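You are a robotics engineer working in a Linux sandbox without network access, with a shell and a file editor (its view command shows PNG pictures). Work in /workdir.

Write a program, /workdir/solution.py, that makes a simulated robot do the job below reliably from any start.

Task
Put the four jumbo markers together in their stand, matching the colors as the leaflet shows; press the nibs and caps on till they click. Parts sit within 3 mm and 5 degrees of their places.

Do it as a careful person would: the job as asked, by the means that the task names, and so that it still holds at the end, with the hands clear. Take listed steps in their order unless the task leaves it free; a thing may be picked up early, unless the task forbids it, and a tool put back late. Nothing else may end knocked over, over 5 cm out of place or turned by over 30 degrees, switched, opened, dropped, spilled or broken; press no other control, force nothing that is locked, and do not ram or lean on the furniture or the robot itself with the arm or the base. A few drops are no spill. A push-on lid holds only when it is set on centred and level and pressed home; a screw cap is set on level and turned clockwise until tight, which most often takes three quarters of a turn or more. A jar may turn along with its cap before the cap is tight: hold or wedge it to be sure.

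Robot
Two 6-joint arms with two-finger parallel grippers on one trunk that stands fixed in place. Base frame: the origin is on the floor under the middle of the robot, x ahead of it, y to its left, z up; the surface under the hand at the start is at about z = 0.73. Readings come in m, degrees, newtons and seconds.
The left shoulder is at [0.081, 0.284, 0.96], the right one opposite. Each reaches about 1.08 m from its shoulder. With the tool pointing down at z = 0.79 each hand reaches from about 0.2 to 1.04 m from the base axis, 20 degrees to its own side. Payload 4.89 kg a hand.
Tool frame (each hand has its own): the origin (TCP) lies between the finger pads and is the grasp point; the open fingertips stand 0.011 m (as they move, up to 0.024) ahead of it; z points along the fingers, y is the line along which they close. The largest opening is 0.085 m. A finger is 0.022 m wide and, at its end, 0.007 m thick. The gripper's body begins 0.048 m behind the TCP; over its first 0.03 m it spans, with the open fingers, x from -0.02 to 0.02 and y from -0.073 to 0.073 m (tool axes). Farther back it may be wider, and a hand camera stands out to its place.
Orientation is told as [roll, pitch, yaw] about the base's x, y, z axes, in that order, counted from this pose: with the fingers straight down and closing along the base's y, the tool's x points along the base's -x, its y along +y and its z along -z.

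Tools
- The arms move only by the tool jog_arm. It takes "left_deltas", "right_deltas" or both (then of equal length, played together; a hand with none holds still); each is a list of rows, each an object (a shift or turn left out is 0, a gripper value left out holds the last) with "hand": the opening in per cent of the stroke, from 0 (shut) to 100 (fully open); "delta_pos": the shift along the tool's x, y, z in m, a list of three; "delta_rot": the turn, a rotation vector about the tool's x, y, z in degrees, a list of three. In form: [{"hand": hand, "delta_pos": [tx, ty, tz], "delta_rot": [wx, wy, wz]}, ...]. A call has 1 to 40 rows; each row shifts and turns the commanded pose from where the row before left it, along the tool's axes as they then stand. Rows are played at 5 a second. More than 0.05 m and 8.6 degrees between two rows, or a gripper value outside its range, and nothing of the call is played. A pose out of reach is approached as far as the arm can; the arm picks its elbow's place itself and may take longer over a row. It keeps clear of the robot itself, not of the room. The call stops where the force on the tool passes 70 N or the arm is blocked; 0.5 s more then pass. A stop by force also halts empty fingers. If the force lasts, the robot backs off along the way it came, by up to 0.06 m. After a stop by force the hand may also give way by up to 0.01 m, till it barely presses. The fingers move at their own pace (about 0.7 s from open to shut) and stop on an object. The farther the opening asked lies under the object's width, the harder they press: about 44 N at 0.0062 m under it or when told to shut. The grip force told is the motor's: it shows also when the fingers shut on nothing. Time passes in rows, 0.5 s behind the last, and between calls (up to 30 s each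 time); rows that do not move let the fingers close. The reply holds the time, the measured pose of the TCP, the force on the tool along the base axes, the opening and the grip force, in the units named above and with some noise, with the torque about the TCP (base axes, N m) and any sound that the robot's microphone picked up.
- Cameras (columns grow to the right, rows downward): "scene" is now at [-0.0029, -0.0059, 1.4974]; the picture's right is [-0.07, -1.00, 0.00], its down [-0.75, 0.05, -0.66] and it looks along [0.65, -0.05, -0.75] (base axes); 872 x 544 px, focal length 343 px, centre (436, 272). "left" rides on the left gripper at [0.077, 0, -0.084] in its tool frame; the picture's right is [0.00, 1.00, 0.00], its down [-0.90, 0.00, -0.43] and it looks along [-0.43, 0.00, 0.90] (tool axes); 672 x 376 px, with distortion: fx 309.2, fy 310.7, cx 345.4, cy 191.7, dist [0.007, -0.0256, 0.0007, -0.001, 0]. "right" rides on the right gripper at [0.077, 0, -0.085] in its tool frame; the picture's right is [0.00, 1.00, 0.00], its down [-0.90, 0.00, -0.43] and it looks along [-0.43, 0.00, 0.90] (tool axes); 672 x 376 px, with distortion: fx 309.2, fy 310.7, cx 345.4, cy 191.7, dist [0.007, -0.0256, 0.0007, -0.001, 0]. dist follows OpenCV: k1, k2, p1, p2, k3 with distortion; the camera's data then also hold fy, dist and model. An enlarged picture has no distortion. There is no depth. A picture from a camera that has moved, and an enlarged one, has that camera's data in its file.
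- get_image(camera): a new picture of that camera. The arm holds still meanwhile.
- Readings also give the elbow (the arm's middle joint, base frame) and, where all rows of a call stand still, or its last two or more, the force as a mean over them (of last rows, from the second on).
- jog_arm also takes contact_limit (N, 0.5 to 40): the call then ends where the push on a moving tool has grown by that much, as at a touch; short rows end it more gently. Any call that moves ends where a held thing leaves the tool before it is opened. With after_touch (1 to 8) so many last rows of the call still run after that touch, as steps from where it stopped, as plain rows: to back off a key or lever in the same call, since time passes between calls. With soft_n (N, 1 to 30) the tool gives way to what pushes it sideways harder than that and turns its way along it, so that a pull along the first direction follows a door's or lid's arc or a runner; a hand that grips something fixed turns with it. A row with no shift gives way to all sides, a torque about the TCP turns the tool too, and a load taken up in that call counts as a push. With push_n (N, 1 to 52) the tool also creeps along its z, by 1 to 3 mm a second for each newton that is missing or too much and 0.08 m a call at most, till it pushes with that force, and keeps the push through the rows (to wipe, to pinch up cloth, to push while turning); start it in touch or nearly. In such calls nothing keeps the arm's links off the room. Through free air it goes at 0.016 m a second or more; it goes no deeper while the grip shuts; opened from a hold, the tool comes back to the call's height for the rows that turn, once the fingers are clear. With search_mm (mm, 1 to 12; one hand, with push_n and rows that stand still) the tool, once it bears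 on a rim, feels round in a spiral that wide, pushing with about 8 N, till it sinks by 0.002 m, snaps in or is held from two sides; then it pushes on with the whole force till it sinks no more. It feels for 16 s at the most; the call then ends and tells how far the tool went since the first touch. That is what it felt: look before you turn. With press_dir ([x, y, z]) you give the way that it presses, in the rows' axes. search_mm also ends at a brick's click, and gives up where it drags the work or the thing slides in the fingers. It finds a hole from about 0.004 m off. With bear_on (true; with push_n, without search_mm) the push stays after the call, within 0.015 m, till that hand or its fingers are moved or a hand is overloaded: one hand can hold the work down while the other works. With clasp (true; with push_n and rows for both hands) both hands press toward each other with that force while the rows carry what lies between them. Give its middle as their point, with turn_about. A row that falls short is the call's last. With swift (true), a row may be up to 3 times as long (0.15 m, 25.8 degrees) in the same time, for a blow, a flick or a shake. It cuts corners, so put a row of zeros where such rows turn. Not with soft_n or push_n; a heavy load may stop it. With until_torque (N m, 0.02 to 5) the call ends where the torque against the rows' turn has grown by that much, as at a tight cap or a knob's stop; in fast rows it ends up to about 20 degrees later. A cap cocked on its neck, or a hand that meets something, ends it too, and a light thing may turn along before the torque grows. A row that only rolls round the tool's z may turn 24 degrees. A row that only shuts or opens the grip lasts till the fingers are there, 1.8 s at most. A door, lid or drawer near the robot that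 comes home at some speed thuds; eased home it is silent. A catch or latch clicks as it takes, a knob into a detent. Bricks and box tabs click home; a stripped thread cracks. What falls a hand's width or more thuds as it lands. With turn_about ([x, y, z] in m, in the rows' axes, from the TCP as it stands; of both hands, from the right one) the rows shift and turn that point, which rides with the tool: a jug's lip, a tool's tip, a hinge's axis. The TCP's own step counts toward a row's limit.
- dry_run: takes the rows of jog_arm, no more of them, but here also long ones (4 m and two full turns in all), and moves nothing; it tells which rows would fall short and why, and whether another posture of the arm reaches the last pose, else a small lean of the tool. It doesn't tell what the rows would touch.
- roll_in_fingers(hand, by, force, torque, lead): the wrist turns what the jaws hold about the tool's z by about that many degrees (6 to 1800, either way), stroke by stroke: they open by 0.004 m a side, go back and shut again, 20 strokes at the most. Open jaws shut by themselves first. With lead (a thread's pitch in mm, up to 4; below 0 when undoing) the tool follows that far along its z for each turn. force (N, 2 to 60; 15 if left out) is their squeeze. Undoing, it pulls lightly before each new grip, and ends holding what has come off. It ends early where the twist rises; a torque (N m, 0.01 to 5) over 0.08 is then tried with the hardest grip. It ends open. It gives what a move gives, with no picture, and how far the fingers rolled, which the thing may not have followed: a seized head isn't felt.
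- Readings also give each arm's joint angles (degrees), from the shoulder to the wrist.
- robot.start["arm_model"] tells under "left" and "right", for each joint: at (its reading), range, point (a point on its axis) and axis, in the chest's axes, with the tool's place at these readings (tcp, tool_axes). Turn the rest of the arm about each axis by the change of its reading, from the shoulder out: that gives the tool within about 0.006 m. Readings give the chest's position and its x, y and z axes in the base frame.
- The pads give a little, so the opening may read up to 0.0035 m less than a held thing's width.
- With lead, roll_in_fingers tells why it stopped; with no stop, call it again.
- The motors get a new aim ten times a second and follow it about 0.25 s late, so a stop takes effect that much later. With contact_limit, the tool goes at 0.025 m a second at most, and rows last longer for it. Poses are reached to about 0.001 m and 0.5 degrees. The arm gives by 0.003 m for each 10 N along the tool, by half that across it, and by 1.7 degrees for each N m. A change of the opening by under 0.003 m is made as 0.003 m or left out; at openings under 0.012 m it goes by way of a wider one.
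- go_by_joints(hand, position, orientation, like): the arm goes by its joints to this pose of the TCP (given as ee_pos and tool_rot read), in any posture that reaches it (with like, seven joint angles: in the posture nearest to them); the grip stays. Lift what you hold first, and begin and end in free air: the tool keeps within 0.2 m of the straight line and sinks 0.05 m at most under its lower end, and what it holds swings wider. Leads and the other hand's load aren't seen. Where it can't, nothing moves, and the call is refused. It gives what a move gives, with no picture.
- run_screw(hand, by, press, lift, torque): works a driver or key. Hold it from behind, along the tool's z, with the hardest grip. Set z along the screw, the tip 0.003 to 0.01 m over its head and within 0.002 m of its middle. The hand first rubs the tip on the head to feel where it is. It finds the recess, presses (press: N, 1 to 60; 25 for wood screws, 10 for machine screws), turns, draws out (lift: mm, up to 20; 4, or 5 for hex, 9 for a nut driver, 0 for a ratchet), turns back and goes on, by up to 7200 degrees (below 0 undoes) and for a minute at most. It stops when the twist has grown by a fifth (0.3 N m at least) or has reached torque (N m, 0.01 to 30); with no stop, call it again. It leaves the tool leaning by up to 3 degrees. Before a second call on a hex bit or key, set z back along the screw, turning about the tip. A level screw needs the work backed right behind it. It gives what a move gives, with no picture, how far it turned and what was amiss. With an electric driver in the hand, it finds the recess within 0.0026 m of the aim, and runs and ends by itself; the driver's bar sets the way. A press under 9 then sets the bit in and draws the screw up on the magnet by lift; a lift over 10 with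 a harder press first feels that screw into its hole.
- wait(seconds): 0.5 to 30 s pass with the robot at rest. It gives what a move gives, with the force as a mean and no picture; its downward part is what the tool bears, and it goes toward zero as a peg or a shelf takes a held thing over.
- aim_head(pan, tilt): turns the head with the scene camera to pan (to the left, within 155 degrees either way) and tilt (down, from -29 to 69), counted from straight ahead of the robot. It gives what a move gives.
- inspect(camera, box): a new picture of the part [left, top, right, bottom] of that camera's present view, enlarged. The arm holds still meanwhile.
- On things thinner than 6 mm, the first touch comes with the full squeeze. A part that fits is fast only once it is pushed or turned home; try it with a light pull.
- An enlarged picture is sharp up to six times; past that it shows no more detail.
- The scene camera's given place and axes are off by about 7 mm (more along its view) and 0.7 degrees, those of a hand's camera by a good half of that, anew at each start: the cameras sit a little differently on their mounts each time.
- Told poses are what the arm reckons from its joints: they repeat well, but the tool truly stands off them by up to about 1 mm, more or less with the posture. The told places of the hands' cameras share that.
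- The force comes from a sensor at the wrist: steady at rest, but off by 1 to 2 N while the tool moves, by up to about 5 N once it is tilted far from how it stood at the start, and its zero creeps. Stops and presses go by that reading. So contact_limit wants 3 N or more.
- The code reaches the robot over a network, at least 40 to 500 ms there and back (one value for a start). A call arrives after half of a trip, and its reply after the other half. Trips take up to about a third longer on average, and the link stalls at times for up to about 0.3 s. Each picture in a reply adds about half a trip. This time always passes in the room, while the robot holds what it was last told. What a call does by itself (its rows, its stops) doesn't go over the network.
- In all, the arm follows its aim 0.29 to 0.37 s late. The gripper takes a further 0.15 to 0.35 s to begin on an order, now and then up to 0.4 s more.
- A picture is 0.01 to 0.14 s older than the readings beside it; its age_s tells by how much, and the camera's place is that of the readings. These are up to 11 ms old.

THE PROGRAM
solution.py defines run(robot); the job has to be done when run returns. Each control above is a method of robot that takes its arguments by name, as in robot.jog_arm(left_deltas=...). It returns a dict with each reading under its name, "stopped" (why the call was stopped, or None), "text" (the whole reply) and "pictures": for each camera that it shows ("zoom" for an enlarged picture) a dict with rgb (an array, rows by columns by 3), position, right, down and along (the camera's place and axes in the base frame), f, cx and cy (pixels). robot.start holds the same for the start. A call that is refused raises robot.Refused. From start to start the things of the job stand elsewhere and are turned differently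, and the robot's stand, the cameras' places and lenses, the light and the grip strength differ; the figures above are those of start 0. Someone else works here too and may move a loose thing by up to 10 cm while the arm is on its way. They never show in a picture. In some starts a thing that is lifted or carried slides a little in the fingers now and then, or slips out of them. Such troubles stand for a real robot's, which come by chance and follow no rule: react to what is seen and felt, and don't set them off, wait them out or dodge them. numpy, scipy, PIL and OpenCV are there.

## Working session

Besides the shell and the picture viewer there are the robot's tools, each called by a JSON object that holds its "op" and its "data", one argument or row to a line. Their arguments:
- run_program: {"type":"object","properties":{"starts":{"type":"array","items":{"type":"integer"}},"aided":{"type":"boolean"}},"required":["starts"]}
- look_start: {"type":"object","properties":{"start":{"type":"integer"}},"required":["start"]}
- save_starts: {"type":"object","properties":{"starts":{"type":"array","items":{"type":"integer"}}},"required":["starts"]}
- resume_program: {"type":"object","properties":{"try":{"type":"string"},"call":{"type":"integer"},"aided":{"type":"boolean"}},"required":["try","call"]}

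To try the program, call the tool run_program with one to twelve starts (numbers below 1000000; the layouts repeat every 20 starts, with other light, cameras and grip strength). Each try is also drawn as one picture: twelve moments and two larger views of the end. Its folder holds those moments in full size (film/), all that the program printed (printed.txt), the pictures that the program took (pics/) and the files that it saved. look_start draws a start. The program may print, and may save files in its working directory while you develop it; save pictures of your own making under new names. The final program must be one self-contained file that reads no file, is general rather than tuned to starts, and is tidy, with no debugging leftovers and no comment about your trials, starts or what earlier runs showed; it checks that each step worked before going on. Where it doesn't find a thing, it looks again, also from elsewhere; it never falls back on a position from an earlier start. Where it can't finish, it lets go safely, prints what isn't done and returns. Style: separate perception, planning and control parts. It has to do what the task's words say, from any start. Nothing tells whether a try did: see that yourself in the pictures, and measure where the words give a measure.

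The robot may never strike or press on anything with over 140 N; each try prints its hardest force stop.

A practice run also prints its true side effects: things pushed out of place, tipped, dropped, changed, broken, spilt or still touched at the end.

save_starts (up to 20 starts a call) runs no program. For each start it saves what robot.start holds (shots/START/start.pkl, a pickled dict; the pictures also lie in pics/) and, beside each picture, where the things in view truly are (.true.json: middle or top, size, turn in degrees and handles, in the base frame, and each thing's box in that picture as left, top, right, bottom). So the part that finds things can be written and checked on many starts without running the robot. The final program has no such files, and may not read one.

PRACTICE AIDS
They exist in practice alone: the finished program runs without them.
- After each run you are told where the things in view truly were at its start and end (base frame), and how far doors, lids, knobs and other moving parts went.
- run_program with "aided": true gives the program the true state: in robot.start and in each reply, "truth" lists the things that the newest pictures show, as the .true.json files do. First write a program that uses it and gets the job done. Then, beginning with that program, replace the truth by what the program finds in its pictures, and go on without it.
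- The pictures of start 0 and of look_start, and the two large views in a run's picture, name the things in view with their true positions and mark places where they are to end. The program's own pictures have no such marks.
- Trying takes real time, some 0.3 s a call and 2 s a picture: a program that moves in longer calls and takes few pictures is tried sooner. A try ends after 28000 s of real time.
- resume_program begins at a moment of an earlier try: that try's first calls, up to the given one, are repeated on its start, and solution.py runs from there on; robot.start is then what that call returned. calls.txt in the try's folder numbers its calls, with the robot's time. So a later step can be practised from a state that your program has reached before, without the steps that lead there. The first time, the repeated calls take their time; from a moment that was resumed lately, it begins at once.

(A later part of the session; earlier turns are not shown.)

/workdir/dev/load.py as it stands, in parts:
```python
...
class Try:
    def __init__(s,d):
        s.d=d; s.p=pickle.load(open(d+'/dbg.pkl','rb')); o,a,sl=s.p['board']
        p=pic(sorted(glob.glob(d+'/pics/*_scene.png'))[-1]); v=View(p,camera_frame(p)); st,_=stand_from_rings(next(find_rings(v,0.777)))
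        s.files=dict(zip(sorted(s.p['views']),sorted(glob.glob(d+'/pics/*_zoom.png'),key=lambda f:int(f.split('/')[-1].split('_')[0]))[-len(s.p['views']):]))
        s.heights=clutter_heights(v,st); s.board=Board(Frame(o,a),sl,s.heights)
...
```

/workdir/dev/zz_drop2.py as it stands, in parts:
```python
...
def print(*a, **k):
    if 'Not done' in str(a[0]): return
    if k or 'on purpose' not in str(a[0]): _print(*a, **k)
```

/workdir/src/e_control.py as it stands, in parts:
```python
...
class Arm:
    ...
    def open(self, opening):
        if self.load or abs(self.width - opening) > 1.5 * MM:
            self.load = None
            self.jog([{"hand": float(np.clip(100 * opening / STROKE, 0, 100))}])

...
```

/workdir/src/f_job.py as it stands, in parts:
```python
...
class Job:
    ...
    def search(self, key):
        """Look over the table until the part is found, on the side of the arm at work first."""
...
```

{"op": "resume_program", "data": {
  "try": "025_start416",
  "call": 739,
  "aided": true
}}

```text
start 416: the program ran to its end; ended at 1062 s after 4 calls; force stops 0; side effects: jm cap yellow is still touched; picture: runs/032_start416/film.png
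truly, at the start (base frame, m): pink jumbo barrel middle [0.635, 0.228, 0.789], turned -90.0 degrees; pink ink core middle [0.635, -0.374, 0.791], turned -90.0 degrees; yellow jumbo barrel middle [0.635, 0.116, 0.789], turned -90.0 degrees; yellow ink core middle [0.635, -0.206, 0.791], turned -90.0 degrees; green jumbo barrel middle [0.635, 0.284, 0.789], turned -90.0 degrees; green ink core middle [0.635, -0.318, 0.791], turned -90.0 degrees; blue jumbo barrel middle [0.635, 0.172, 0.789], turned -90.0 degrees; blue ink core middle [0.635, -0.262, 0.791], turned -90.0 degrees; pink jumbo nib middle [0.685, 0.302, 0.757], turned 74.0 degrees; pink jumbo cap middle [0.433, -0.183, 0.757], turned -118.0 degrees; yellow jumbo nib middle [0.423, 0.279, 0.757], turned 68.0 degrees; yellow jumbo cap middle [0.439, -0.323, 0.757], turned 45.0 degrees; green jumbo nib middle [0.534, 0.352, 0.74], turned 158.0 degrees; green jumbo cap middle [0.426, -0.365, 0.757], turned -117.0 degrees; blue jumbo nib middle [0.667, 0.21, 0.757], turned 123.0 degrees; blue jumbo cap middle [0.554, -0.279, 0.757], turned -46.0 degrees
truly, at the end (base frame, m): pink jumbo barrel middle [0.565, 0.039, 0.794], turned -90.0 degrees; yellow jumbo barrel middle [0.564, -0.017, 0.794], turned -90.0 degrees; green jumbo barrel middle [0.564, -0.073, 0.794], turned -90.0 degrees; blue jumbo barrel middle [0.565, -0.13, 0.794], turned -90.0 degrees; pink jumbo nib middle [0.565, 0.039, 0.854], turned -170.0 degrees; pink jumbo cap middle [0.565, 0.039, 0.871], turned 165.0 degrees; yellow jumbo nib middle [0.564, -0.017, 0.854], turned -172.0 degrees; yellow jumbo cap middle [0.564, -0.017, 0.872], turned -167.0 degrees; green jumbo nib middle [0.564, -0.073, 0.854], turned -48.0 degrees; green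 jumbo cap middle [0.427, -0.366, 0.757], turned -29.0 degrees; blue jumbo nib middle [0.565, -0.13, 0.854], turned -171.0 degrees; beech marker stand middle [0.565, -0.045, 0.762], turned -90.0 degrees; jumbo marker board middle [0.54, -0.045, 0.751], turned -90.0 degrees; jumbo marker leaflet middle [0.841, -0.024, 0.863], turned -98.0 degrees
[ 0.548  -0.017   0.8843] [  0.4 -45.2  -0.2] F [-0.7  0.9  2.7] T [-0.08  0.   -0.01] w 0.0196 STOP []
       [('barrel', [0.752, 0.837], 0), ('bo nib', [0.83, 0.878], 0), ('bo cap', [0.855, 0.889], 0)] []
[ 0.548  -0.017   0.8843] F [-0.9  0.8  2.3] []
       [('barrel', [0.752, 0.837], 0), ('bo nib', [0.83, 0.878], 0), ('bo cap', [0.855, 0.889], 0)] []
[ 0.548  -0.017   0.8843] F [-0.7  0.6  2.1] []
```

{"op": "resume_program", "data": {
  "try": "025_start416",
  "call": 738,
  "aided": true
}}

```text
start 416: the program ran to its end; ended at 1061 s after 4 calls; force stops 0; side effects: jm cap yellow is still touched; picture: runs/033_start416/film.png
truly, at the start (base frame, m): pink jumbo barrel middle [0.635, 0.228, 0.789], turned -90.0 degrees; pink ink core middle [0.635, -0.374, 0.791], turned -90.0 degrees; yellow jumbo barrel middle [0.635, 0.116, 0.789], turned -90.0 degrees; yellow ink core middle [0.635, -0.206, 0.791], turned -90.0 degrees; green jumbo barrel middle [0.635, 0.284, 0.789], turned -90.0 degrees; green ink core middle [0.635, -0.318, 0.791], turned -90.0 degrees; blue jumbo barrel middle [0.635, 0.172, 0.789], turned -90.0 degrees; blue ink core middle [0.635, -0.262, 0.791], turned -90.0 degrees; pink jumbo nib middle [0.685, 0.302, 0.757], turned 74.0 degrees; pink jumbo cap middle [0.433, -0.183, 0.757], turned -118.0 degrees; yellow jumbo nib middle [0.423, 0.279, 0.757],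 turned 68.0 degrees; yellow jumbo cap middle [0.439, -0.323, 0.757], turned 45.0 degrees; green jumbo nib middle [0.534, 0.352, 0.74], turned 158.0 degrees; green jumbo cap middle [0.426, -0.365, 0.757], turned -117.0 degrees; blue jumbo nib middle [0.667, 0.21, 0.757], turned 123.0 degrees; blue jumbo cap middle [0.554, -0.279, 0.757], turned -46.0 degrees
truly, at the end (base frame, m): pink jumbo barrel middle [0.565, 0.039, 0.794], turned -90.0 degrees; yellow jumbo barrel middle [0.564, -0.017, 0.794], turned -90.0 degrees; green jumbo barrel middle [0.564, -0.073, 0.794], turned -90.0 degrees; blue jumbo barrel middle [0.565, -0.13, 0.794], turned -90.0 degrees; pink jumbo nib middle [0.565, 0.039, 0.854], turned -170.0 degrees; pink jumbo cap middle [0.565, 0.039, 0.871], turned 165.0 degrees; yellow jumbo nib middle [0.564, -0.017, 0.854], turned -172.0 degrees; yellow jumbo cap middle [0.564, -0.017, 0.873], turned -167.0 degrees; green jumbo nib middle [0.564, -0.073, 0.854], turned -48.0 degrees; green jumbo cap middle [0.427, -0.366, 0.757], turned -29.0 degrees; blue jumbo nib middle [0.565, -0.13, 0.854], turned -171.0 degrees; beech marker stand middle [0.565, -0.045, 0.762], turned -90.0 degrees; jumbo marker board middle [0.54, -0.045, 0.751], turned -90.0 degrees; jumbo marker leaflet middle [0.841, -0.024, 0.863], turned -98.0 degrees
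[ 0.548  -0.0172  0.8846] [  0.4 -45.2  -0.2] F [-0.6  0.7  1.5] T [-0.06  0.01  0.01] w 0.0196  []
       [('barrel', [0.752, 0.837], 0), ('bo nib', [0.83, 0.878], 0), ('bo cap', [0.856, 0.89], 0)] []
[ 0.5481 -0.0172  0.8846] F [-0.6  0.7  1.1] []
       [('barrel', [0.752, 0.837], 0), ('bo nib', [0.83, 0.878], 0), ('bo cap', [0.856, 0.89], 0)] []
[ 0.548  -0.0172  0.8846] F [-0.6  0.8  1.5] []
```

```bash
cd /workdir; cp solution.py /tmp/peek.py; cat > solution.py <<'EOF'
import numpy as np, re
def run(robot):
    h = "right"
    def show(r, tag):
        print(tag, np.round(r[h + "_ee_pos"], 4), np.round(r[h + "_tool_rot"], 1), "F", np.round(r[h + "_ft_force"], 1), "w", r[h + "_width"], "STOP" if r.get("stopped") else "", re.findall("heard:.*", r["text"]))
    s = np.sqrt(0.5)
    def up(d): return robot.jog_arm(right_deltas=[{"delta_pos": [-s * d, 0, -s * d]}, {}, {}])
    show(robot.start, "start")
    show(up(0.0037), "ease")
    show(up(0.0018), "ease")
    show(robot.jog_arm(right_deltas=[{"hand": 40}]), "open")
    show(up(0.04), "up")
    p = robot.get_image(camera="right")
    print("      ", [(t["name"][-6:], t["foot_top_z"], t["tilt"]) for t in p["truth"] if "yellow" in t["name"]], re.findall("heard:.*", p["text"]))
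EOF
```

```text
(no output)
```

{"op": "resume_program", "data": {
  "try": "025_start416",
  "call": 745,
  "aided": true
}}

```text
start 416: the program ran to its end; ended at 1074 s after 5 calls; force stops 0; side effects: none; picture: runs/034_start416/film.png
truly, at the start (base frame, m): pink jumbo barrel middle [0.635, 0.228, 0.789], turned -90.0 degrees; pink ink core middle [0.635, -0.374, 0.791], turned -90.0 degrees; yellow jumbo barrel middle [0.635, 0.116, 0.789], turned -90.0 degrees; yellow ink core middle [0.635, -0.206, 0.791], turned -90.0 degrees; green jumbo barrel middle [0.635, 0.284, 0.789], turned -90.0 degrees; green ink core middle [0.635, -0.318, 0.791], turned -90.0 degrees; blue jumbo barrel middle [0.635, 0.172, 0.789], turned -90.0 degrees; blue ink core middle [0.635, -0.262, 0.791], turned -90.0 degrees; pink jumbo nib middle [0.685, 0.302, 0.757], turned 74.0 degrees; pink jumbo cap middle [0.433, -0.183, 0.757], turned -118.0 degrees; yellow jumbo nib middle [0.423, 0.279, 0.757], turned 68.0 degrees; yellow jumbo cap middle [0.439, -0.323, 0.757], turned 45.0 degrees; green jumbo nib middle [0.534, 0.352, 0.74], turned 158.0 degrees; green jumbo cap middle [0.426, -0.365, 0.757], turned -117.0 degrees; blue jumbo nib middle [0.667, 0.21, 0.757], turned 123.0 degrees; blue jumbo cap middle [0.554, -0.279, 0.757], turned -46.0 degrees
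truly, at the end (base frame, m): pink jumbo barrel middle [0.565, 0.039, 0.794], turned -90.0 degrees; yellow jumbo barrel middle [0.565, -0.017, 0.794], turned -90.0 degrees; green jumbo barrel middle [0.564, -0.073, 0.794], turned -90.0 degrees; blue jumbo barrel middle [0.565, -0.13, 0.794], turned -90.0 degrees; pink jumbo nib middle [0.565, 0.039, 0.854], turned -170.0 degrees; pink jumbo cap middle [0.565, 0.039, 0.871], turned 165.0 degrees; yellow jumbo nib middle [0.565, -0.017, 0.854], turned -172.0 degrees; yellow jumbo cap middle [0.565, -0.017, 0.872], turned -167.0 degrees; green jumbo nib middle [0.564, -0.073, 0.854], turned -48.0 degrees; green jumbo cap middle [0.427, -0.366, 0.757], turned -29.0 degrees; blue jumbo nib middle [0.565, -0.13, 0.854], turned -171.0 degrees; blue jumbo cap middle [0.555, -0.277, 0.757], turned 42.0 degrees; beech marker stand middle [0.565, -0.045, 0.762], turned -90.0 degrees; jumbo marker board middle [0.54, -0.045, 0.751], turned -90.0 degrees; jumbo marker leaflet middle [0.841, -0.024, 0.863], turned -98.0 degrees
start [ 0.5481 -0.0168  0.8837] [  0.6 -45.7  -0.4] F [-0.5  1.  11.8] w 0.0196  []
ease [ 0.5481 -0.0168  0.8841] [  0.5 -45.3  -0.2] F [-0.4  0.7  4.9] w 0.0196  []
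ease [ 0.5481 -0.0169  0.8852] [  0.4 -45.2  -0.2] F [-0.3  0.5  1.4] w 0.0196  []
open [ 0.5481 -0.0169  0.8852] [  0.4 -45.2  -0.2] F [-0.3  0.7  1.2] w 0.0344  []
up [ 0.5473 -0.0177  0.9249] [  0.4 -45.1  -0.2] F [-0.1  1.   1. ] w 0.0344  []
       [('barrel', [0.752, 0.837], 0), ('bo nib', [0.83, 0.878], 0), ('bo cap', [0.855, 0.889], 0)] []
```

```bash
cd /workdir; cp /tmp/peek.py solution.py
```

```text
(no output)
```

{"op": "resume_program", "data": {
  "try": "025_start416",
  "call": 741,
  "aided": true
}}

```text
start 416: the program ran to its end; ended at 1065 s after 4 calls; force stops 0; side effects: jm cap yellow is still touched; picture: runs/035_start416/film.png
truly, at the start (base frame, m): pink jumbo barrel middle [0.635, 0.228, 0.789], turned -90.0 degrees; pink ink core middle [0.635, -0.374, 0.791], turned -90.0 degrees; yellow jumbo barrel middle [0.635, 0.116, 0.789], turned -90.0 degrees; yellow ink core middle [0.635, -0.206, 0.791], turned -90.0 degrees; green jumbo barrel middle [0.635, 0.284, 0.789], turned -90.0 degrees; green ink core middle [0.635, -0.318, 0.791], turned -90.0 degrees; blue jumbo barrel middle [0.635, 0.172, 0.789], turned -90.0 degrees; blue ink core middle [0.635, -0.262, 0.791], turned -90.0 degrees; pink jumbo nib middle [0.685, 0.302, 0.757], turned 74.0 degrees; pink jumbo cap middle [0.433, -0.183, 0.757], turned -118.0 degrees; yellow jumbo nib middle [0.423, 0.279, 0.757], turned 68.0 degrees; yellow jumbo cap middle [0.439, -0.323, 0.757], turned 45.0 degrees; green jumbo nib middle [0.534, 0.352, 0.74], turned 158.0 degrees; green jumbo cap middle [0.426, -0.365, 0.757], turned -117.0 degrees; blue jumbo nib middle [0.667, 0.21, 0.757], turned 123.0 degrees; blue jumbo cap middle [0.554, -0.279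, 0.757], turned -46.0 degrees
truly, at the end (base frame, m): pink jumbo barrel middle [0.565, 0.039, 0.794], turned -90.0 degrees; yellow jumbo barrel middle [0.565, -0.017, 0.794], turned -90.0 degrees; green jumbo barrel middle [0.564, -0.073, 0.794], turned -90.0 degrees; blue jumbo barrel middle [0.565, -0.13, 0.794], turned -90.0 degrees; pink jumbo nib middle [0.565, 0.039, 0.854], turned -170.0 degrees; pink jumbo cap middle [0.565, 0.039, 0.871], turned 165.0 degrees; yellow jumbo nib middle [0.564, -0.017, 0.854], turned -172.0 degrees; yellow jumbo cap middle [0.564, -0.017, 0.872], turned -167.0 degrees; green jumbo nib middle [0.564, -0.073, 0.854], turned -48.0 degrees; green jumbo cap middle [0.427, -0.366, 0.757], turned -29.0 degrees; blue jumbo nib middle [0.565, -0.13, 0.854], turned -171.0 degrees; beech marker stand middle [0.565, -0.045, 0.762], turned -90.0 degrees; jumbo marker board middle [0.54, -0.045, 0.751], turned -90.0 degrees; jumbo marker leaflet middle [0.841, -0.024, 0.863], turned -98.0 degrees
[ 0.5479 -0.0167  0.8837] [  0.6 -45.7  -0.4] F [-1.   0.4 12.6] T [-0.05 -0.17  0.03] w 0.0196  []
       [('barrel', [0.752, 0.837], 0), ('bo nib', [0.83, 0.878], 0), ('bo cap', [0.855, 0.889], 1)] []
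[ 0.5479 -0.0167  0.8837] F [-1.   0.4 12.2] []
       [('barrel', [0.752, 0.837], 0), ('bo nib', [0.83, 0.878], 0), ('bo cap', [0.855, 0.889], 1)] []
[ 0.5479 -0.0167  0.8837] F [-0.7  0.9 12.3] []
```

```bash
cd /workdir; cat > solution.py <<'EOF'
import numpy as np, re
def run(robot):
    h = "right"
    print(robot.start["text"][-300:].replace("\n", " | "), list(robot.start))
    def show(r, tag):
        print(tag, np.round(r[h + "_ee_pos"], 4), np.round(r[h + "_tool_rot"], 1), "F", np.round(r[h + "_ft_force"], 1), "w", r[h + "_width"], "STOP" if r.get("stopped") else "", re.findall("heard:.*", r["text"]))
    s = np.sqrt(0.5)
    def up(d): return robot.jog_arm(right_deltas=[{"delta_pos": [-s * d, 0, -s * d]}, {}, {}])
    for k in range(4):
        show(up(-0.0012), "push")
    p = robot.get_image(camera="right")
    print("      ", [(t["name"][-6:], t["foot_top_z"], t["tilt"]) for t in p["truth"] if "yellow" in t["name"]], re.findall("heard:.*", p["text"]))
EOF
```

```text
(no output)
```

{"op": "resume_program", "data": {
  "try": "025_start416",
  "call": 744,
  "aided": true
}}

```text
start 416: the program ran to its end; ended at 1073 s after 5 calls; force stops 0; side effects: jm cap yellow is still touched; picture: runs/036_start416/film.png
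truly, at the start (base frame, m): pink jumbo barrel middle [0.635, 0.228, 0.789], turned -90.0 degrees; pink ink core middle [0.635, -0.374, 0.791], turned -90.0 degrees; yellow jumbo barrel middle [0.635, 0.116, 0.789], turned -90.0 degrees; yellow ink core middle [0.635, -0.206, 0.791], turned -90.0 degrees; green jumbo barrel middle [0.635, 0.284, 0.789], turned -90.0 degrees; green ink core middle [0.635, -0.318, 0.791], turned -90.0 degrees; blue jumbo barrel middle [0.635, 0.172, 0.789], turned -90.0 degrees; blue ink core middle [0.635, -0.262, 0.791], turned -90.0 degrees; pink jumbo nib middle [0.685, 0.302, 0.757], turned 74.0 degrees; pink jumbo cap middle [0.433, -0.183, 0.757], turned -118.0 degrees; yellow jumbo nib middle [0.423, 0.279, 0.757], turned 68.0 degrees; yellow jumbo cap middle [0.439, -0.323, 0.757], turned 45.0 degrees; green jumbo nib middle [0.534, 0.352, 0.74], turned 158.0 degrees; green jumbo cap middle [0.426, -0.365, 0.757], turned -117.0 degrees; blue jumbo nib middle [0.667, 0.21, 0.757], turned 123.0 degrees; blue jumbo cap middle [0.554, -0.279, 0.757], turned -46.0 degrees
truly, at the end (base frame, m): pink jumbo barrel middle [0.565, 0.039, 0.794], turned -90.0 degrees; yellow jumbo barrel middle [0.565, -0.017, 0.794], turned -90.0 degrees; green jumbo barrel middle [0.564, -0.073, 0.794], turned -90.0 degrees; blue jumbo barrel middle [0.565, -0.13, 0.794], turned -90.0 degrees; pink jumbo nib middle [0.565, 0.039, 0.854], turned -170.0 degrees; pink jumbo cap middle [0.565, 0.039, 0.871], turned 165.0 degrees; yellow jumbo nib middle [0.565, -0.017, 0.854], turned -172.0 degrees; yellow jumbo cap middle [0.565, -0.017, 0.871], turned -167.0 degrees; green jumbo nib middle [0.564, -0.073, 0.854], turned -48.0 degrees; green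 jumbo cap middle [0.427, -0.366, 0.757], turned -29.0 degrees; blue jumbo nib middle [0.565, -0.13, 0.854], turned -171.0 degrees; beech marker stand middle [0.565, -0.045, 0.762], turned -90.0 degrees; jumbo marker board middle [0.54, -0.045, 0.751], turned -90.0 degrees; jumbo marker leaflet middle [0.841, -0.024, 0.863], turned -98.0 degrees
oint angles: [36.7, 30.8, 0.0, 119.0, 189.9, 115.1, 27.6] | right_elbow: [0.2301, -0.2839, 1.325] | right joints allow a turn about the tool's z of: [140.0, -200.0] | chest position: [-0.0004, -0.0001, 0.96] | chest axes: [[1.0, 0.0, 0.0003], [0.0, 1.0, 0.0], [-0.0003, 0.0, 1.0]] | head pan, tilt: [1.4, 54.1] ['stopped', 'text', 't', 'left_ee_pos', 'left_tool_rot', 'left_ft_force', 'left_mean force', 'left_torque', 'left_width', 'left_grasp_force', 'left_joint angles', 'left_elbow', 'right_ee_pos', 'right_tool_rot', 'right_ft_force', 'right_mean force', 'right_torque', 'right_width', 'right_grasp_force', 'right_joint angles', 'right_elbow', "right joints allow a turn about the tool's z of", 'chest position', 'chest axes', 'head pan, tilt', 'truth', 'pictures', 'arm_model']
push [ 0.5477 -0.0169  0.8824] [  0.6 -46.   -0.4] F [-1.1  0.4 19. ] w 0.0196  ['heard: snap']
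push [ 0.5477 -0.0167  0.8823] [  0.6 -46.1  -0.5] F [-1.3  0.1 20.4] w 0.0196  []
push [ 0.5477 -0.0171  0.8822] [  0.8 -46.3  -0.6] F [-1.3  0.3 22.4] w 0.0196  []
push [ 0.5477 -0.0168  0.8822] [  0.8 -46.4  -0.6] F [-1.   0.  24.1] w 0.0196  []
       [('barrel', [0.751, 0.837], 0), ('bo nib', [0.83, 0.878], 0), ('bo cap', [0.854, 0.888], 1)] []
```

```bash
cd /workdir; cp /tmp/peek.py solution.py
```

```text
(no output)
```

{"op": "resume_program", "data": {
  "try": "025_start416",
  "call": 747,
  "aided": true
}}

```text
start 416: the program ran to its end; ended at 1074 s after 4 calls; force stops 0; side effects: jm cap yellow is still touched; picture: runs/037_start416/film.png
truly, at the start (base frame, m): pink jumbo barrel middle [0.635, 0.228, 0.789], turned -90.0 degrees; pink ink core middle [0.635, -0.374, 0.791], turned -90.0 degrees; yellow jumbo barrel middle [0.635, 0.116, 0.789], turned -90.0 degrees; yellow ink core middle [0.635, -0.206, 0.791], turned -90.0 degrees; green jumbo barrel middle [0.635, 0.284, 0.789], turned -90.0 degrees; green ink core middle [0.635, -0.318, 0.791], turned -90.0 degrees; blue jumbo barrel middle [0.635, 0.172, 0.789], turned -90.0 degrees; blue ink core middle [0.635, -0.262, 0.791], turned -90.0 degrees; pink jumbo nib middle [0.685, 0.302, 0.757], turned 74.0 degrees; pink jumbo cap middle [0.433, -0.183, 0.757], turned -118.0 degrees; yellow jumbo nib middle [0.423, 0.279, 0.757], turned 68.0 degrees; yellow jumbo cap middle [0.439, -0.323, 0.757], turned 45.0 degrees; green jumbo nib middle [0.534, 0.352, 0.74], turned 158.0 degrees; green jumbo cap middle [0.426, -0.365, 0.757], turned -117.0 degrees; blue jumbo nib middle [0.667, 0.21, 0.757], turned 123.0 degrees; blue jumbo cap middle [0.554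, -0.279, 0.757], turned -46.0 degrees
truly, at the end (base frame, m): pink jumbo barrel middle [0.565, 0.039, 0.794], turned -90.0 degrees; yellow jumbo barrel middle [0.565, -0.017, 0.794], turned -90.0 degrees; green jumbo barrel middle [0.564, -0.073, 0.794], turned -90.0 degrees; blue jumbo barrel middle [0.565, -0.13, 0.794], turned -90.0 degrees; pink jumbo nib middle [0.565, 0.039, 0.854], turned -170.0 degrees; pink jumbo cap middle [0.565, 0.039, 0.871], turned 165.0 degrees; yellow jumbo nib middle [0.564, -0.017, 0.854], turned -172.0 degrees; yellow jumbo cap middle [0.564, -0.017, 0.872], turned -167.0 degrees; green jumbo nib middle [0.564, -0.073, 0.854], turned -48.0 degrees; green jumbo cap middle [0.427, -0.366, 0.757], turned -29.0 degrees; blue jumbo nib middle [0.565, -0.13, 0.854], turned -171.0 degrees; beech marker stand middle [0.565, -0.045, 0.762], turned -90.0 degrees; jumbo marker board middle [0.54, -0.045, 0.751], turned -90.0 degrees; jumbo marker leaflet middle [0.841, -0.024, 0.863], turned -98.0 degrees
[ 0.5479 -0.0172  0.8843] [  0.4 -45.2  -0.2] F [-0.4  0.6  1.7] T [-0.07 -0.03  0.04] w 0.0196  []
       [('barrel', [0.752, 0.837], 0), ('bo nib', [0.83, 0.878], 0), ('bo cap', [0.855, 0.889], 0)] []
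[ 0.5479 -0.0172  0.8843] F [-0.5  0.8  1.4] []
       [('barrel', [0.752, 0.837], 0), ('bo nib', [0.83, 0.878], 0), ('bo cap', [0.855, 0.889], 0)] []
[ 0.5479 -0.0172  0.8843] F [0.  0.9 1.5] []
```

{"op": "resume_program", "data": {
  "try": "025_start416",
  "call": 748,
  "aided": true
}}

```text
start 416: the program ran to its end; ended at 1075 s after 4 calls; force stops 0; side effects: none; picture: runs/038_start416/film.png
truly, at the start (base frame, m): pink jumbo barrel middle [0.635, 0.228, 0.789], turned -90.0 degrees; pink ink core middle [0.635, -0.374, 0.791], turned -90.0 degrees; yellow jumbo barrel middle [0.635, 0.116, 0.789], turned -90.0 degrees; yellow ink core middle [0.635, -0.206, 0.791], turned -90.0 degrees; green jumbo barrel middle [0.635, 0.284, 0.789], turned -90.0 degrees; green ink core middle [0.635, -0.318, 0.791], turned -90.0 degrees; blue jumbo barrel middle [0.635, 0.172, 0.789], turned -90.0 degrees; blue ink core middle [0.635, -0.262, 0.791], turned -90.0 degrees; pink jumbo nib middle [0.685, 0.302, 0.757], turned 74.0 degrees; pink jumbo cap middle [0.433, -0.183, 0.757], turned -118.0 degrees; yellow jumbo nib middle [0.423, 0.279, 0.757], turned 68.0 degrees; yellow jumbo cap middle [0.439, -0.323, 0.757], turned 45.0 degrees; green jumbo nib middle [0.534, 0.352, 0.74], turned 158.0 degrees; green jumbo cap middle [0.426, -0.365, 0.757], turned -117.0 degrees; blue jumbo nib middle [0.667, 0.21, 0.757], turned 123.0 degrees; blue jumbo cap middle [0.554, -0.279, 0.757], turned -46.0 degrees
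truly, at the end (base frame, m): pink jumbo barrel middle [0.565, 0.039, 0.794], turned -90.0 degrees; yellow jumbo barrel middle [0.565, -0.017, 0.794], turned -90.0 degrees; green jumbo barrel middle [0.564, -0.073, 0.794], turned -90.0 degrees; blue jumbo barrel middle [0.565, -0.13, 0.794], turned -90.0 degrees; pink jumbo nib middle [0.565, 0.039, 0.854], turned -170.0 degrees; pink jumbo cap middle [0.565, 0.039, 0.871], turned 165.0 degrees; yellow jumbo nib middle [0.565, -0.017, 0.854], turned -172.0 degrees; yellow jumbo cap middle [0.565, -0.017, 0.872], turned -167.0 degrees; green jumbo nib middle [0.564, -0.073, 0.854], turned -48.0 degrees; green jumbo cap middle [0.427, -0.366, 0.757], turned -29.0 degrees; blue jumbo nib middle [0.565, -0.13, 0.854], turned -171.0 degrees; beech marker stand middle [0.565, -0.045, 0.762], turned -90.0 degrees; jumbo marker board middle [0.54, -0.045, 0.751], turned -90.0 degrees; jumbo marker leaflet middle [0.841, -0.024, 0.863], turned -98.0 degrees
[ 0.5479 -0.0172  0.8843] [  0.4 -45.2  -0.2] F [0.  0.8 0.9] T [-0.08 -0.01  0.02] w 0.0295  ['heard: snap']
       [('barrel', [0.752, 0.837], 0), ('bo nib', [0.83, 0.878], 0), ('bo cap', [0.855, 0.889], 0)] []
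[ 0.5479 -0.0172  0.8843] F [-0.4  0.7  1.2] []
       [('barrel', [0.752, 0.837], 0), ('bo nib', [0.83, 0.878], 0), ('bo cap', [0.855, 0.889], 0)] []
[ 0.5479 -0.0172  0.8843] F [-0.5  0.7  1. ] []
```

```bash
cd /workdir; grep -n "def seating" -B32 -A32 src/c_see.py; grep -h "seating" runs/02[34]*/log.txt | head -5; python - <<'EOF'
import re,glob,collections,numpy as np
d=collections.defaultdict(list)
for f in glob.glob('runs/02[1234]*/log.txt'):
    for l in open(f):
        if 'seating' in l: d['all'].append(l.strip())
print(len(d['all']))
EOF
```

```text
164-            break
165-    return max(scored, key=lambda item: item[0])[1]
166-
167-
168-def pose_in_hand(view, tool, colour, kind, held):
169-    """Where a held part is in the tool's frame: it may have slid or turned between the pads."""
170-    def edge_count(pose):
171-        return len(colour_edges(view, kind.pieces, pose)[0]) + 1
172-
173-    def attempt(pose, across, lean, reach):
174-        axes = tool.axes @ np.column_stack([np.cross([0, 1, 0], pose.axis), [0, 1, 0], pose.axis])
175-        prior = Prior(pose.moved_by(tool), (across, 0.5, 4), (lean, 0.7, lean), kind.grip, axes)
176-        pose, share = fit([view], colour, kind.pieces, prior, reach, shaded=True)
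177-        return pose, share * min(1, 1.2 * edge_count(pose) / edge_count(held.moved_by(tool)))
178-
179-    best = attempt(held, 0.8, 2, 3 * MM)
180-    for swing, across, along in itertools.product((0, 12, -12, 25, -25), (0, 6, -6), (0, -6, 6, -12)):
181-        if best[1] > 0.7:
182-            break
183-        axis = turn("y", swing) @ held.axis
184-        point = held.at(kind.grip + along * MM) + across * MM * np.cross([0, 1, 0], held.axis)
185-        other = attempt(Pose(point - kind.grip * axis, axis), 4, 8, 5 * MM)
186-        best = other if other[1] > best[1] + 0.15 else best
187-    return best[0].moved_by(tool.inverse()), best[1]
188-
189-
190-def marker_pose(views, colour, steps_done, expected):
191-    """Where a marker stands, from the parts that it has so far."""
192-    prior = Prior(expected, (2, 2, 1.5), (1.5,) * 3, marker_top(steps_done) / 2)
193-    return fit(views, colour, marker_pieces(steps_done), prior, shaded=True)
194-
195-
196:def seating(views, colour, name, expected):
197-    """The marker's pose and how far its topmost part stands proud of its seat; None if that isn't there."""
198-    kind, step = KINDS[name], STEPS.index(name)
199-    joint = joint_height(kind)
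200-    upper = clip_pieces(kind.pieces, kind.seat / MM, joint, np.inf)
201-    lower = RING + clip_pieces(marker_pieces(step), 0, 0, joint)
202-    above = [(clip_pieces(marker_pieces(step + 1), 0, joint - 1, joint + 12), expected)]
203-    prior = Prior(expected, (1.5, 1.5, 0.7), (1.5,) * 3)
204-    marker, _ = fit([view.without(above) for view in views], colour, lower, prior)
205-    views = [view.without([(clip_pieces(marker_pieces(step + 1), 0, joint - 3, joint + 3), marker)]) for view in views]
206-    best, best_share = None, 0.5
207-    for guess in (0, 5 * MM, 10 * MM, 16 * MM):
208-        prior = Prior(Pose(marker.at(guess), marker.axis), (0.6, 0.6, 5), (1.5,) * 3, joint * MM)
209-        pose, share = fit(views, colour, upper, prior, 3 * MM)
210-        if share > best_share:
211-            best, best_share = pose, share + 0.05
212-    return marker, None if best is None else (best.foot - marker.foot) @ marker.axis
213-
214-
215-def clutter_heights(view, stand):
216-    """How high the things around the board rise over each cell of a grid on the table."""
217-    def beyond_mat(points):
218-        x, y = points[..., 0], points[..., 1]
219-        return np.max([MAT[0] - x, x - MAT[1], MAT[2] - y, y - MAT[3]], axis=0)
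220-
221-    grid = level_grid(MAP_LOW, MAP_HIGH, TABLE_LEVEL, CELL)
222-    pixels, x = view.project(stand.to_world(grid)), grid[..., 0]
223-    r, g, b = cv2.split(sample(view.rgb, pixels) + 4)
224-    warmth, yellowness = np.log(r / b), np.log(g / b) - 1.5 * np.log(r / g)
225-    raised = stand.to_local(view.on_level(pixels, stand.origin[2] + MAT_LEVEL))
226-    beyond = np.minimum(beyond_mat(grid), beyond_mat(raised))
227-    rim = (beyond > 0.02) & (beyond < 0.045) & (x < 0)
228-    wood, mat = np.median(warmth[rim]), np.median(warmth[beyond < -0.03])
 107.9 #75    seating 72 [-0.4 84.   0.1] lean [-0.1 -0.1] proud 0.25 true (-0.5, 0)
 158.6 #111   seating 108 [ 0.1 27.9 -0.2] lean [0.1 0.4] proud 0.27 true (0.5, 0)
 210.2 #146   seating 143 [ -0.1 -28.4  -0.2] lean [-0.4  0.1] proud 0.34 true (-0.5, 0)
 262.2 #183   seating 180 [  0.1 -84.5   0.1] lean [-0.2 -0.2] proud 0.28 true (-0.5, 0)
 317.9 #217   seating 214 [-1.2 83.8  0.6] lean [0.1 0.4] proud 0.17 true (0.0, 0)
292
```

```bash
cd /workdir; grep -h "==" runs/024_start327/log.txt | head -3; python - <<'EOF'
import re,glob,collections,numpy as np
d=collections.defaultdict(list)
for f in glob.glob('runs/0[12]*/log.txt'):
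    cur=None
    for l in open(f):
        m=re.search(r'== *(\w+) (\w+)',l)
        if m: cur=(m.group(1),m.group(2))
        m=re.search(r'seating.*proud (\S+) true \((\S+),',l)
        if m and cur and m.group(1)!='None':
            d[cur].append((float(m.group(1)),float(m.group(2))))
for k in sorted(d):
    a=np.array(d[k]); 
    if len(a)<5: continue
    e=a[:,0]-a[:,1]
    print(k,len(a),'meas',np.round(np.percentile(a[:,0],[0,10,50,90,100]),2),'err',np.round(np.percentile(e,[0,50,100]),2))
EOF
```

```text
  49.8 #36   == pink barrel 0
 106.1 #74   == yellow barrel 0
 153.2 #109  == green barrel 0
('blue', 'barrel') 37 meas [-0.11  0.17  0.27  0.64  1.31] err [-0.27  0.77  1.81]
('blue', 'cap') 44 meas [0.36 0.48 0.79 1.96 2.35] err [0.36 0.75 1.35]
('blue', 'core') 35 meas [-0.99 -0.58  0.32  0.45  0.53] err [-0.99  0.32  0.53]
('blue', 'nib') 48 meas [-0.04  0.33  0.7   1.87  2.1 ] err [-0.04  0.62  1.1 ]
('green', 'barrel') 34 meas [-1.08  0.23  0.32  0.54  1.15] err [-0.58  0.82  1.65]
('green', 'cap') 58 meas [0.33 0.58 1.59 2.55 2.72] err [-0.55  0.66  1.31]
('green', 'core') 34 meas [-0.45 -0.04  0.3   0.52  0.68] err [-0.45  0.3   0.68]
('green', 'nib') 46 meas [-1.05  0.31  0.66  1.8   2.01] err [-1.05  0.6   1.01]
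('pink', 'barrel') 40 meas [-1.51  0.15  0.27  1.06  1.21] err [-1.01  0.77  1.71]
('pink', 'cap') 38 meas [0.16 0.42 0.72 1.87 2.27] err [-0.73  0.65  1.05]
('pink', 'core') 35 meas [-1.13 -0.45  0.24  0.38  0.6 ] err [-1.13  0.24  0.6 ]
('pink', 'nib') 45 meas [0.08 0.34 0.53 1.73 1.87] err [-0.92  0.53  0.87]
('yellow', 'barrel') 38 meas [-1.08  0.1   0.18  0.62  1.18] err [-0.58  0.68  1.68]
('yellow', 'cap') 44 meas [0.09 0.44 0.8  1.94 2.23] err [0.07 0.68 1.23]
('yellow', 'core') 32 meas [-1.29 -0.57  0.29  0.4   0.78] err [-1.29  0.29  0.78]
('yellow', 'nib') 44 meas [-0.14  0.1   0.55  1.71  1.78] err [-0.14  0.5   0.78]
```

```bash
cd /workdir; grep -h "top press" runs/02[123]*/log.txt | head -8; grep -h -c "top press" runs/02[123]*/log.txt | tr '\n' ' '; P=runs/025_start413/pics; ls $P/*.png | xargs -n1 basename | sed 's/_zoom.png//' | sort -n | tr '\n' ' '
```

```text
 537.0 #360   top press
 667.0 #443   top press
 830.1 #545   top press
 998.0 #657   top press
1105.4 #728   top press
1206.8 #793   top press
1312.8 #864   top press
1413.4 #930   top press
0 0 0 8 6 4 5 6 5 5 4 4 4 000_left.png 000_right.png 000_scene.png 004_scene.png 005 011 014 018 022 025 032 035 039 043 046 054 065 068 090 094 098 109 112 133 136 141 151 154 174 177 182 190 192 212 215 221 229 231 245 248 252 264 274 276 289 293 297 306 309 326 329 332 335 338 341 347 350 355 358 362 367 370 375 382 385 390 399 402 407 416 419 424 433 436 441 455 458 461 464 467 471 481 484 488 495 499 503 512 515 520 529 532 536 547 550 553 556 559 563 573 576 580 589 592 597 606 609 613 622 626 630 640 643 646 649 652 657 666 669 673 682 686 690 699 702 706 715 719 723 733 736 739 742 745 749 759 762 766 775 778 782 792 795 799 808 811 815 829 832 836 845 847 866 870 889 892 895 898 902 911 913 935 938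 962 965 968 971 976 999 1002 1006 1014 1016 1064 1067 1094 1097 1100 1103 1108 1127 1130 1134 1144 1146 1168 1171 1194 1197 1202 1205 1210 1219 1221 1240 1243 1246 1249 1253 1262 1264 1285 1288 
```

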